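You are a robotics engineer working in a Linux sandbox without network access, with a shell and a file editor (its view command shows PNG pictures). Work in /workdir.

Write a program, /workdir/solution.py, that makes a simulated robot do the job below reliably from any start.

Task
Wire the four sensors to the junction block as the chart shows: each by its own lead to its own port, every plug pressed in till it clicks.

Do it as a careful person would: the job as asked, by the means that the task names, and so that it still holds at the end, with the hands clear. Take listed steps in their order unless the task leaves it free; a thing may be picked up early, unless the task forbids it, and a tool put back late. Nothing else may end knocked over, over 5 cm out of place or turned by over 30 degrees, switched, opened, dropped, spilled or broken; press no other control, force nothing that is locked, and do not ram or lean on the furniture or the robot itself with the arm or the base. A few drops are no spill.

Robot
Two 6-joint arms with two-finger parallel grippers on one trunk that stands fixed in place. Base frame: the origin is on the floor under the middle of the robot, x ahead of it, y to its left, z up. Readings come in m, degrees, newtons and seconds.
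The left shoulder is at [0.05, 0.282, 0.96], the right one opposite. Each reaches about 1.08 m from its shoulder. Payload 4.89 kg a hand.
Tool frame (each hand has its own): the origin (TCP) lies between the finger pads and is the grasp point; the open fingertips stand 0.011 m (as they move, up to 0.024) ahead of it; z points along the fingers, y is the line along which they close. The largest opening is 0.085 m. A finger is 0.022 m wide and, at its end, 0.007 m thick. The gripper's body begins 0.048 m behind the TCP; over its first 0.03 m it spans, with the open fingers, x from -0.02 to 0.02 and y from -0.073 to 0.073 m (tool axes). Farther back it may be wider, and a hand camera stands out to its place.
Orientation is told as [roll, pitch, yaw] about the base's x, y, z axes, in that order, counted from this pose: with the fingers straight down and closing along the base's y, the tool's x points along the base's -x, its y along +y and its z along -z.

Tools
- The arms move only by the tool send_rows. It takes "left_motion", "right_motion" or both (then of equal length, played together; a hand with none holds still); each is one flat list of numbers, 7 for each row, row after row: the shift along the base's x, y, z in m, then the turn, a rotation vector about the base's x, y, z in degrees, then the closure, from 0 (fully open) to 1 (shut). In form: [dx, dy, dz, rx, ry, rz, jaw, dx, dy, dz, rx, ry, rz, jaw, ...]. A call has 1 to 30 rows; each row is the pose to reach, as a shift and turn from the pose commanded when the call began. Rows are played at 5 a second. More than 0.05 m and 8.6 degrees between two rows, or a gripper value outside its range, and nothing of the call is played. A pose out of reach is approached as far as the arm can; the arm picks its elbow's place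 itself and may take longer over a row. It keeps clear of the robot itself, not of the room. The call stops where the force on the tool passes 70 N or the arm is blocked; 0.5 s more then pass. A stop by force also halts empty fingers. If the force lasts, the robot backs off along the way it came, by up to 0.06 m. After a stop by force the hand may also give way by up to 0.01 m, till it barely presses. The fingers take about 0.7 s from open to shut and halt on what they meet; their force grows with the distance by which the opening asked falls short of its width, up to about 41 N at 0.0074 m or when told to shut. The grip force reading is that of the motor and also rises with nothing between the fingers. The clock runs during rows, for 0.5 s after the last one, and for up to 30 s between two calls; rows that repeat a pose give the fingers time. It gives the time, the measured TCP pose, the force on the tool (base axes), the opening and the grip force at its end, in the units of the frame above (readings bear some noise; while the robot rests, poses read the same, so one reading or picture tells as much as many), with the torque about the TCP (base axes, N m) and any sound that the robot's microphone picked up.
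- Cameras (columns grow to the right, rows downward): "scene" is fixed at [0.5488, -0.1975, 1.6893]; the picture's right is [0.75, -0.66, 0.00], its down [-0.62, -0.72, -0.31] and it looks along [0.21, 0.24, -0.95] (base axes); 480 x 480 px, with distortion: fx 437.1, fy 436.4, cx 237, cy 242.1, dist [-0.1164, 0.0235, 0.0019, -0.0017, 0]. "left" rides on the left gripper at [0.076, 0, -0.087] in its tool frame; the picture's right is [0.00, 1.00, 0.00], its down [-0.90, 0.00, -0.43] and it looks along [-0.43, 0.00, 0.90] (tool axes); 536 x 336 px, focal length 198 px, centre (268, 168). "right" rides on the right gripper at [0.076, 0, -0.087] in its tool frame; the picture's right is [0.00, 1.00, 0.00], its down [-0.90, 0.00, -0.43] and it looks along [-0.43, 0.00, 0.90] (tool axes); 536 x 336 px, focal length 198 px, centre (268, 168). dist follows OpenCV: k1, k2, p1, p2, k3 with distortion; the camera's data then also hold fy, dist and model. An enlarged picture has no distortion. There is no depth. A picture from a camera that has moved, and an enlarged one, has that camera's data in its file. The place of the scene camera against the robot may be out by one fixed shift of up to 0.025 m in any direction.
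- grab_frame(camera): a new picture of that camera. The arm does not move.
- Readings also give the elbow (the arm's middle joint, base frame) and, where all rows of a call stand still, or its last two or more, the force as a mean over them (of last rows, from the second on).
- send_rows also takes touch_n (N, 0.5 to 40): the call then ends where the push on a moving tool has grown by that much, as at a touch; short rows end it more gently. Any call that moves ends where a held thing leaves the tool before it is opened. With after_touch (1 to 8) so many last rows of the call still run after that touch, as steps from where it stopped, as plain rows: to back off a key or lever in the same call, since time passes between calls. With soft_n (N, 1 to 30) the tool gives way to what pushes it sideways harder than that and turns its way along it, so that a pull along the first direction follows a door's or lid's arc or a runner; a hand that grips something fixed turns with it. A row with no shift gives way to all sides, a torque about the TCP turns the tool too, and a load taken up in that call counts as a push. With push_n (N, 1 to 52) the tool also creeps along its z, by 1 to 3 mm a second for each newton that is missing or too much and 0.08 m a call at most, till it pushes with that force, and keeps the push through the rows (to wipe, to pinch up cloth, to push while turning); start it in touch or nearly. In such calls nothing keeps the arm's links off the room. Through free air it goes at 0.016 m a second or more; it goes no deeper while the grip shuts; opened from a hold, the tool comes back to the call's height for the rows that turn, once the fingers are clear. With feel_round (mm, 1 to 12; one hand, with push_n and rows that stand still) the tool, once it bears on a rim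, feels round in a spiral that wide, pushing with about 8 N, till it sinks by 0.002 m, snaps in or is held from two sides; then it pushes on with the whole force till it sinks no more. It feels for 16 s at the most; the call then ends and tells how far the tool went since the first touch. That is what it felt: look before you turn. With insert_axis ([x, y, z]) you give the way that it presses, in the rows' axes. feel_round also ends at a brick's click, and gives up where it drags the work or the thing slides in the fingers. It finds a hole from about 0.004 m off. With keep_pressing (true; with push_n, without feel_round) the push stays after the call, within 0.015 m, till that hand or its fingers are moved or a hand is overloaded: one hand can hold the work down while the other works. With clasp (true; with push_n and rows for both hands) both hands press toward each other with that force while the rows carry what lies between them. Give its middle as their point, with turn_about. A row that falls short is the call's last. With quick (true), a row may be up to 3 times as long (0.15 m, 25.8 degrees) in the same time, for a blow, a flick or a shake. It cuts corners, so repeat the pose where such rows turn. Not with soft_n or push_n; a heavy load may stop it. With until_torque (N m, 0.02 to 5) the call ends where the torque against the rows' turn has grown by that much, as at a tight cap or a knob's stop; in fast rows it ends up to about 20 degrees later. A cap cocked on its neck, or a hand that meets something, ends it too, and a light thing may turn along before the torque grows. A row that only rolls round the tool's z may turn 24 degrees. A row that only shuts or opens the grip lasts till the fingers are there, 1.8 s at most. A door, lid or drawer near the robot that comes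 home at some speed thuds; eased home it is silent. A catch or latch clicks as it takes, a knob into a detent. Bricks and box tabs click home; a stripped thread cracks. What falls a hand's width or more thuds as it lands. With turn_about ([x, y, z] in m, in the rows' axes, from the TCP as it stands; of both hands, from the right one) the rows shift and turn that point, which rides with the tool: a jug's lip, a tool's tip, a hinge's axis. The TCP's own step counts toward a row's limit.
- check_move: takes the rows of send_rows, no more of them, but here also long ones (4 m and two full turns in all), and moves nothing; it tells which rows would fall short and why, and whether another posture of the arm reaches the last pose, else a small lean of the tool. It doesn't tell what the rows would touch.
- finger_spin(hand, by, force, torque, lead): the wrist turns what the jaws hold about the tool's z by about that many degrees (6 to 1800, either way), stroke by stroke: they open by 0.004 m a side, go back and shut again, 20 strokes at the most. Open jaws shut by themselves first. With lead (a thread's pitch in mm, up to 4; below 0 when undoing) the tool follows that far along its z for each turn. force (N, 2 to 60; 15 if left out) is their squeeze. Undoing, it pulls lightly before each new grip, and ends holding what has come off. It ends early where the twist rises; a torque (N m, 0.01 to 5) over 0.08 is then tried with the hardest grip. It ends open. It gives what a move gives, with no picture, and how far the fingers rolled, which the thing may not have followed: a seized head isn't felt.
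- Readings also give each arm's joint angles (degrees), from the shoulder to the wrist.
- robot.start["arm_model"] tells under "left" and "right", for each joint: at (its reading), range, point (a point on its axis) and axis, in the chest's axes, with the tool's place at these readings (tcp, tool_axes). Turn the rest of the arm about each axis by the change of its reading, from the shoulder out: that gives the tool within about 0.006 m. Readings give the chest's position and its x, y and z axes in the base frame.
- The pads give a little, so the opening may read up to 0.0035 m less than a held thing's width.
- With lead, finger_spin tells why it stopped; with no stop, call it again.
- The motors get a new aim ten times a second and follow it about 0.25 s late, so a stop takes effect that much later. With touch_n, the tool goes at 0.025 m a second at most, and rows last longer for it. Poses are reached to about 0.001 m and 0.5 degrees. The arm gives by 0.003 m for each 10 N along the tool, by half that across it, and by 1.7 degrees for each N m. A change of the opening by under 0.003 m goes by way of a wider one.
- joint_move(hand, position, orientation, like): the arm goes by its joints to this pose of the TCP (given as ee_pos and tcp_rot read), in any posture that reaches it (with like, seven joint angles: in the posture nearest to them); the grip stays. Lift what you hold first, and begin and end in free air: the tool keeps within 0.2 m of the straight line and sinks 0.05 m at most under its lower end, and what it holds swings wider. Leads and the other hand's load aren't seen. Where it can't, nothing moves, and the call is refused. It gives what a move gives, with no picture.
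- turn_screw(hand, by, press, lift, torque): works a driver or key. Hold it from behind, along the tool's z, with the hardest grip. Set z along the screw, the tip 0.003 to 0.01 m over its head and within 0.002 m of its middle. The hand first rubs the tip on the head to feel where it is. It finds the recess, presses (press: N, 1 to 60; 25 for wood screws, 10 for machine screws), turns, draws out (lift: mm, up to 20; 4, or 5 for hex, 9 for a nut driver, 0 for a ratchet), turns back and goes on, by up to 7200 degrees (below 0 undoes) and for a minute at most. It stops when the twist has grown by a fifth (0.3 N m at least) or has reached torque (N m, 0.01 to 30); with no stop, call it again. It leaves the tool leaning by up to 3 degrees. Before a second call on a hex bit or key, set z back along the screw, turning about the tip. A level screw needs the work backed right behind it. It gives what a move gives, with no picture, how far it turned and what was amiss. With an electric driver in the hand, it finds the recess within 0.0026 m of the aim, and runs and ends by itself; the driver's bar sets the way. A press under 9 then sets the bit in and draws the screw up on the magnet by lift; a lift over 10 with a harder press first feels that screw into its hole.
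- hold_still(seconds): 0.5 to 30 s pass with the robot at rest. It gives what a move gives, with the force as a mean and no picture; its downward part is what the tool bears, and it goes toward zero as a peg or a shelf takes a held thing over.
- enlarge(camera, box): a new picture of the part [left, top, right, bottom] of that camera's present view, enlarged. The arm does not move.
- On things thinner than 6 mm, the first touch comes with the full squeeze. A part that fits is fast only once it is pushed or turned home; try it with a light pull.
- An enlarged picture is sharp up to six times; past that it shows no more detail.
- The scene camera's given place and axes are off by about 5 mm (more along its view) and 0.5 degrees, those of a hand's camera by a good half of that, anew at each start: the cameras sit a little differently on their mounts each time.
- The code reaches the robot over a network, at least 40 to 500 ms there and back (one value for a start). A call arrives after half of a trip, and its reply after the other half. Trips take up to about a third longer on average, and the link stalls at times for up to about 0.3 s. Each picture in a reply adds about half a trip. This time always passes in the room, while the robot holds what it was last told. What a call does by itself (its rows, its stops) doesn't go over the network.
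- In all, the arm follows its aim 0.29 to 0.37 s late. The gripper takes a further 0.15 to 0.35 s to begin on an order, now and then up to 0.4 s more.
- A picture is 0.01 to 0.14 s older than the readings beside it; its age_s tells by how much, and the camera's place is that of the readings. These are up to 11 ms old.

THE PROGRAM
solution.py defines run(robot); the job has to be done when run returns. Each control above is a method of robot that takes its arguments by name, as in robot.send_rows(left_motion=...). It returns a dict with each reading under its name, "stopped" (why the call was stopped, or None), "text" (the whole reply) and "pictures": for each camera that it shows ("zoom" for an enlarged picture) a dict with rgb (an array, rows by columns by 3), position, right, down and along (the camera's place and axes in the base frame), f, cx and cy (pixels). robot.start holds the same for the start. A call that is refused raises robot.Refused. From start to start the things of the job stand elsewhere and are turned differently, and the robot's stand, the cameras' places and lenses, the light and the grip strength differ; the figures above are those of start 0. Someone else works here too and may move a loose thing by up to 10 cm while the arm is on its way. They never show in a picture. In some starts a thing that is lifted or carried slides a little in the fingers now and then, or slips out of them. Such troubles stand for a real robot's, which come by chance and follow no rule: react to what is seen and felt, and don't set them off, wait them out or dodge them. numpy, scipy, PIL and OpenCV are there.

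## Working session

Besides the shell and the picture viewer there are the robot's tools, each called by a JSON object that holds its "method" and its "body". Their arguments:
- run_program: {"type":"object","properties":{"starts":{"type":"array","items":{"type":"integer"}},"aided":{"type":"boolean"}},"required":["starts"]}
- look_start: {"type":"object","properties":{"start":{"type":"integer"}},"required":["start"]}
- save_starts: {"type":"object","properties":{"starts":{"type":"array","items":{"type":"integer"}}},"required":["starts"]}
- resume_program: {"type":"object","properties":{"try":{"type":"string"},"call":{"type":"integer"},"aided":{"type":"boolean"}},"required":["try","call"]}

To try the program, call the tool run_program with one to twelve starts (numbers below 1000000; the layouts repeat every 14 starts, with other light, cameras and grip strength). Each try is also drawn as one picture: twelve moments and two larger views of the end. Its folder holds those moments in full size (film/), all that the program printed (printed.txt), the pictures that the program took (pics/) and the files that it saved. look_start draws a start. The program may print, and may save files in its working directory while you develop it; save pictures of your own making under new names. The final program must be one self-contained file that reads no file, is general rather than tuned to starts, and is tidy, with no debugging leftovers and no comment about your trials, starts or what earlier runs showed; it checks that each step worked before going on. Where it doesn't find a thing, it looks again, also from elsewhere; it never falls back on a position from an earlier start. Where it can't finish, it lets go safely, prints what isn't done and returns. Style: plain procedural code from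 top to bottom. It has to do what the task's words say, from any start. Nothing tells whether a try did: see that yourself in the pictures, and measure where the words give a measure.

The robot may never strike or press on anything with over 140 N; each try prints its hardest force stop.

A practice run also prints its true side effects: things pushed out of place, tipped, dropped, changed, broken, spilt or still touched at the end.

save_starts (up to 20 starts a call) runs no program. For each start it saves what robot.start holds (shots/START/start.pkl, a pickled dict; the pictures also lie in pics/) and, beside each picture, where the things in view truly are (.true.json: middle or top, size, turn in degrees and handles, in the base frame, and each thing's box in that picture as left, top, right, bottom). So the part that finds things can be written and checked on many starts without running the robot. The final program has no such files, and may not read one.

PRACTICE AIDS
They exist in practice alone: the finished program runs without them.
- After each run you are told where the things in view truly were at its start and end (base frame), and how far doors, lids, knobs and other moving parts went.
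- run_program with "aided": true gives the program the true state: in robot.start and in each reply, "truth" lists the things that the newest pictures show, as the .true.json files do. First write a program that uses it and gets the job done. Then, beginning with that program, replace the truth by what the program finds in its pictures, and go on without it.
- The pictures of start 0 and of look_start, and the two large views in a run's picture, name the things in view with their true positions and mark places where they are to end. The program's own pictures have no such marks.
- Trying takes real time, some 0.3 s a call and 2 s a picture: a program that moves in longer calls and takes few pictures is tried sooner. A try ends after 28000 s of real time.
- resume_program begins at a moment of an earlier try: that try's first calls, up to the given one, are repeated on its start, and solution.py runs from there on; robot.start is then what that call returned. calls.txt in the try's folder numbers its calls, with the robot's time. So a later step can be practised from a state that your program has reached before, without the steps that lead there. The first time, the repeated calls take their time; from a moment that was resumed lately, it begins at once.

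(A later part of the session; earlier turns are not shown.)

View /tmp/chk039_0.png

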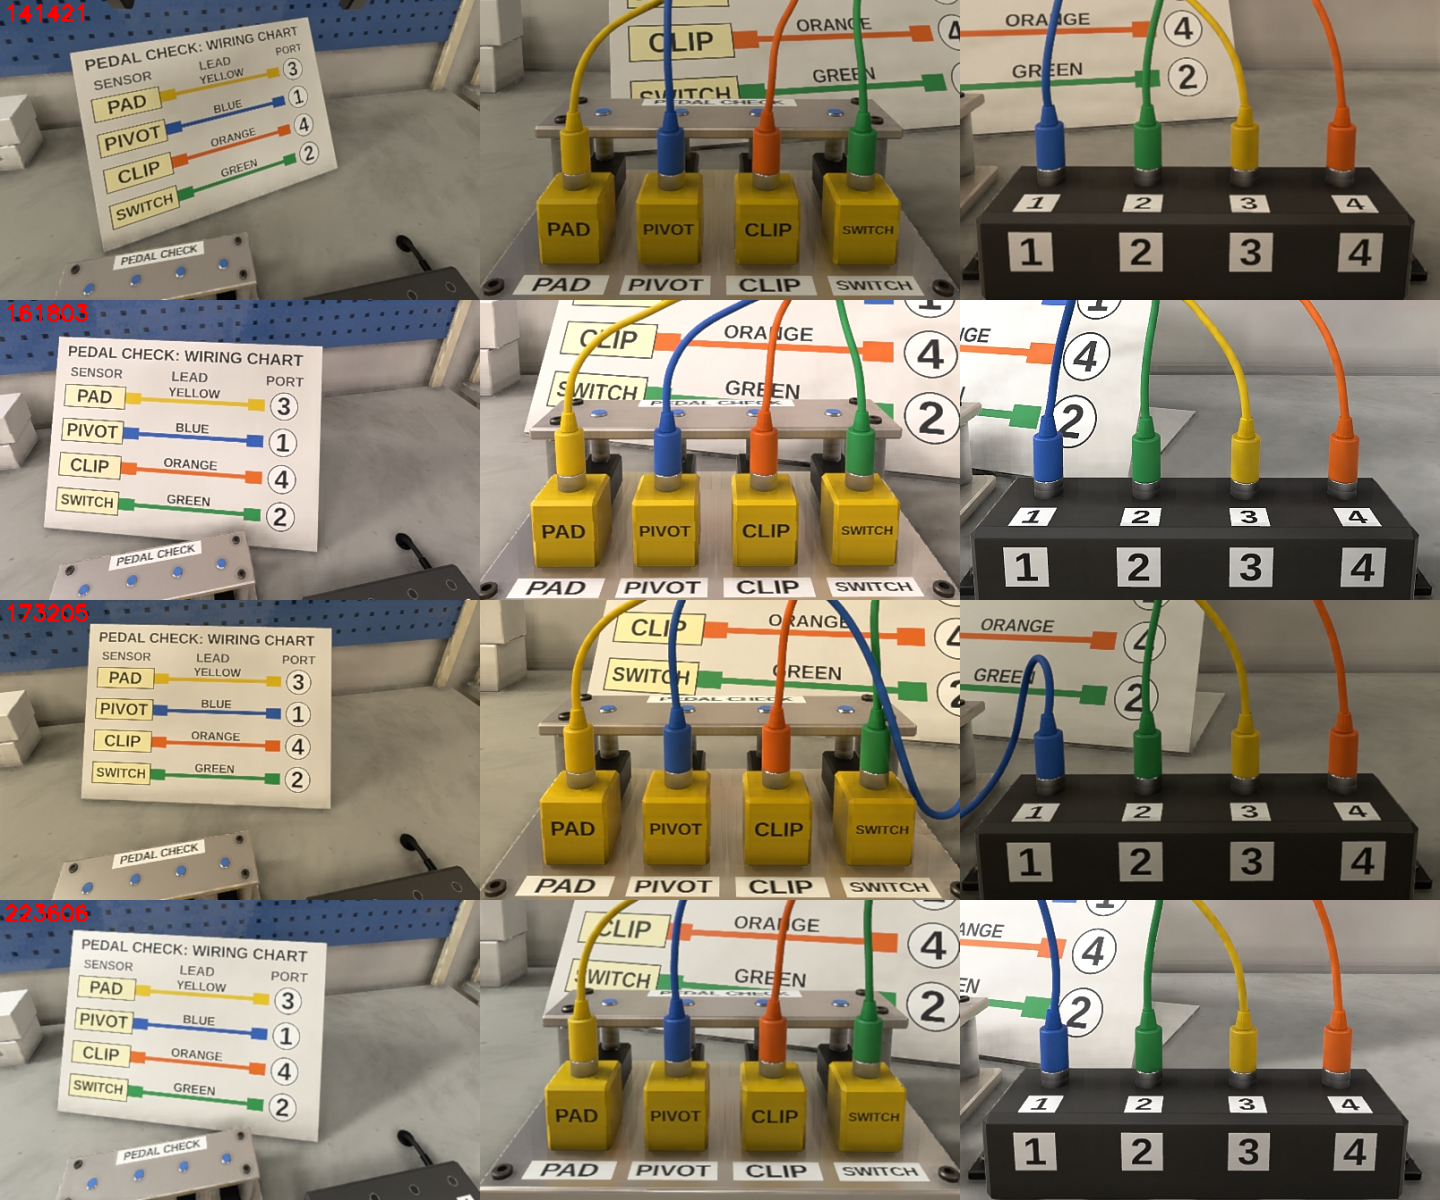

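View /tmp/chk039_1.png

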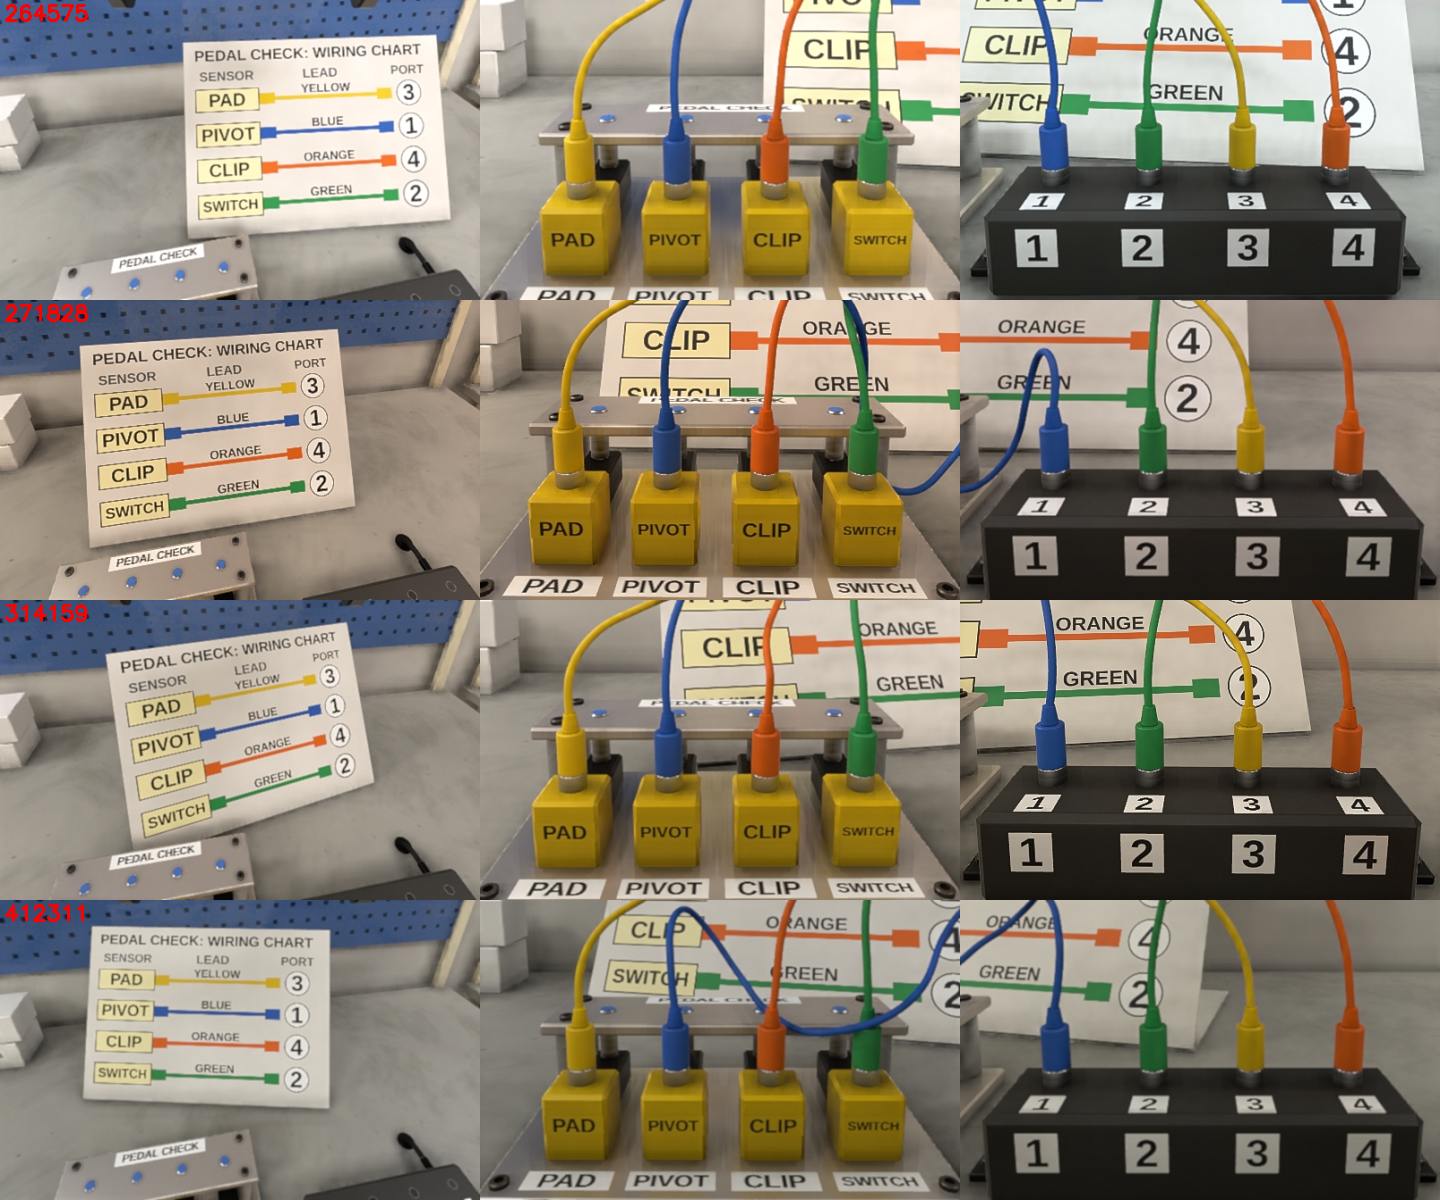

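View /tmp/chk039_2.png

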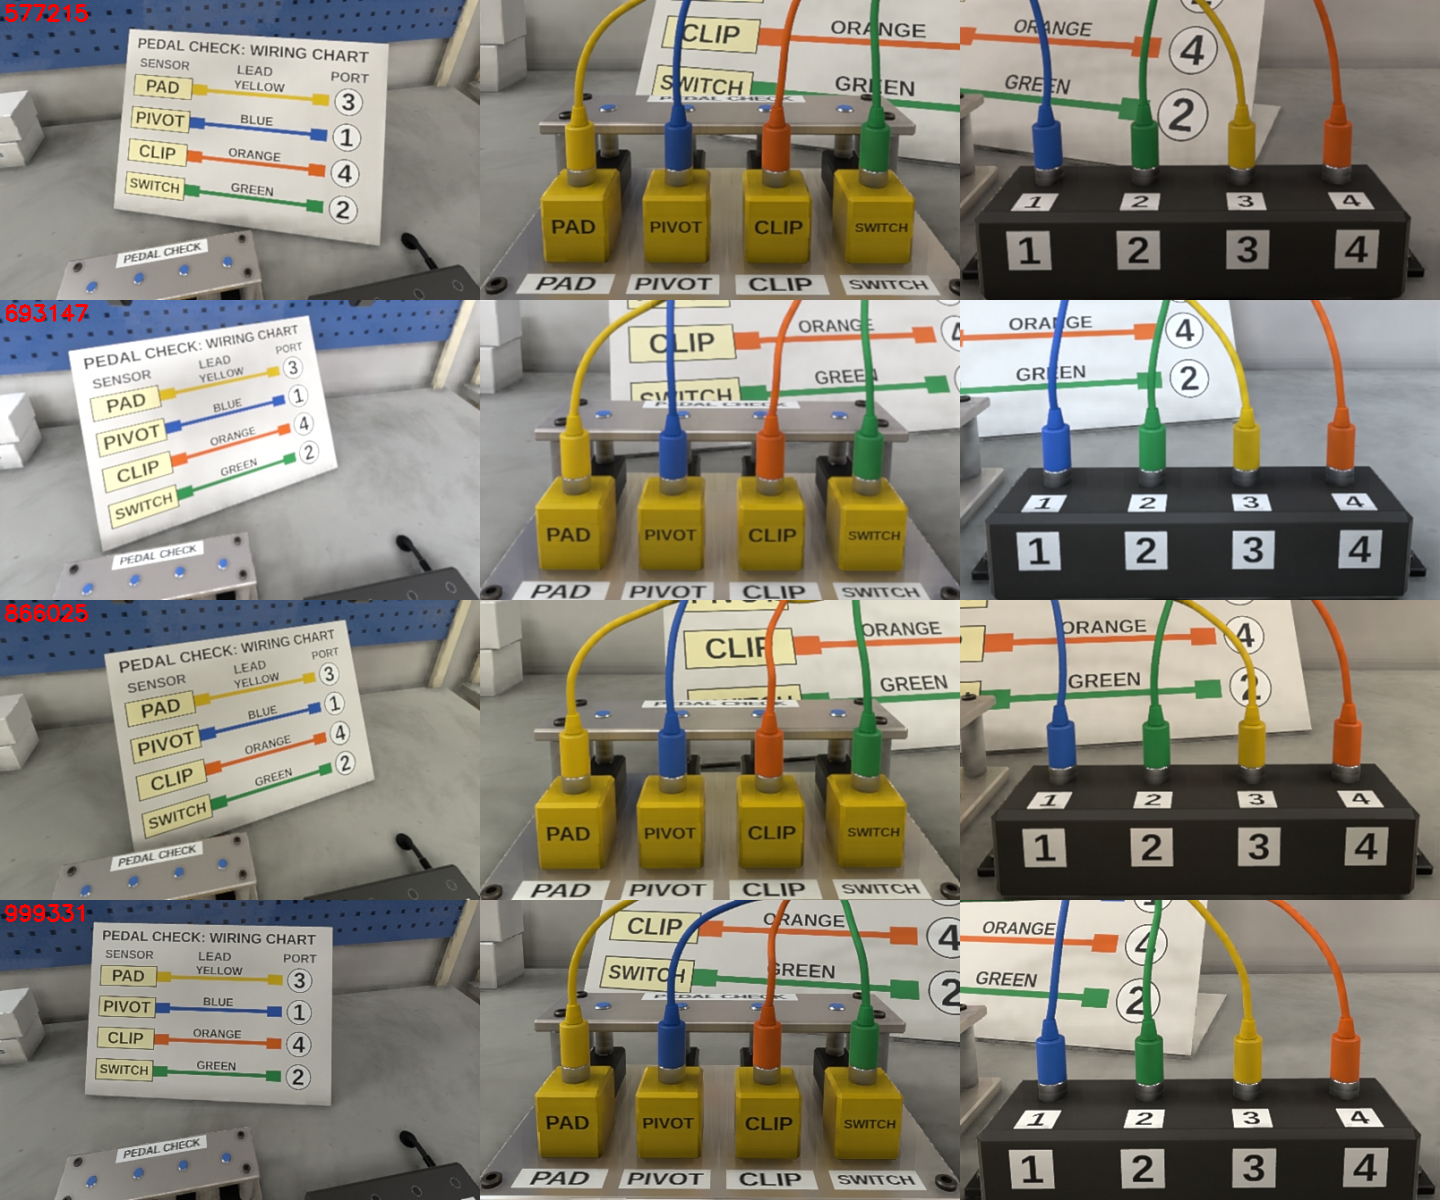

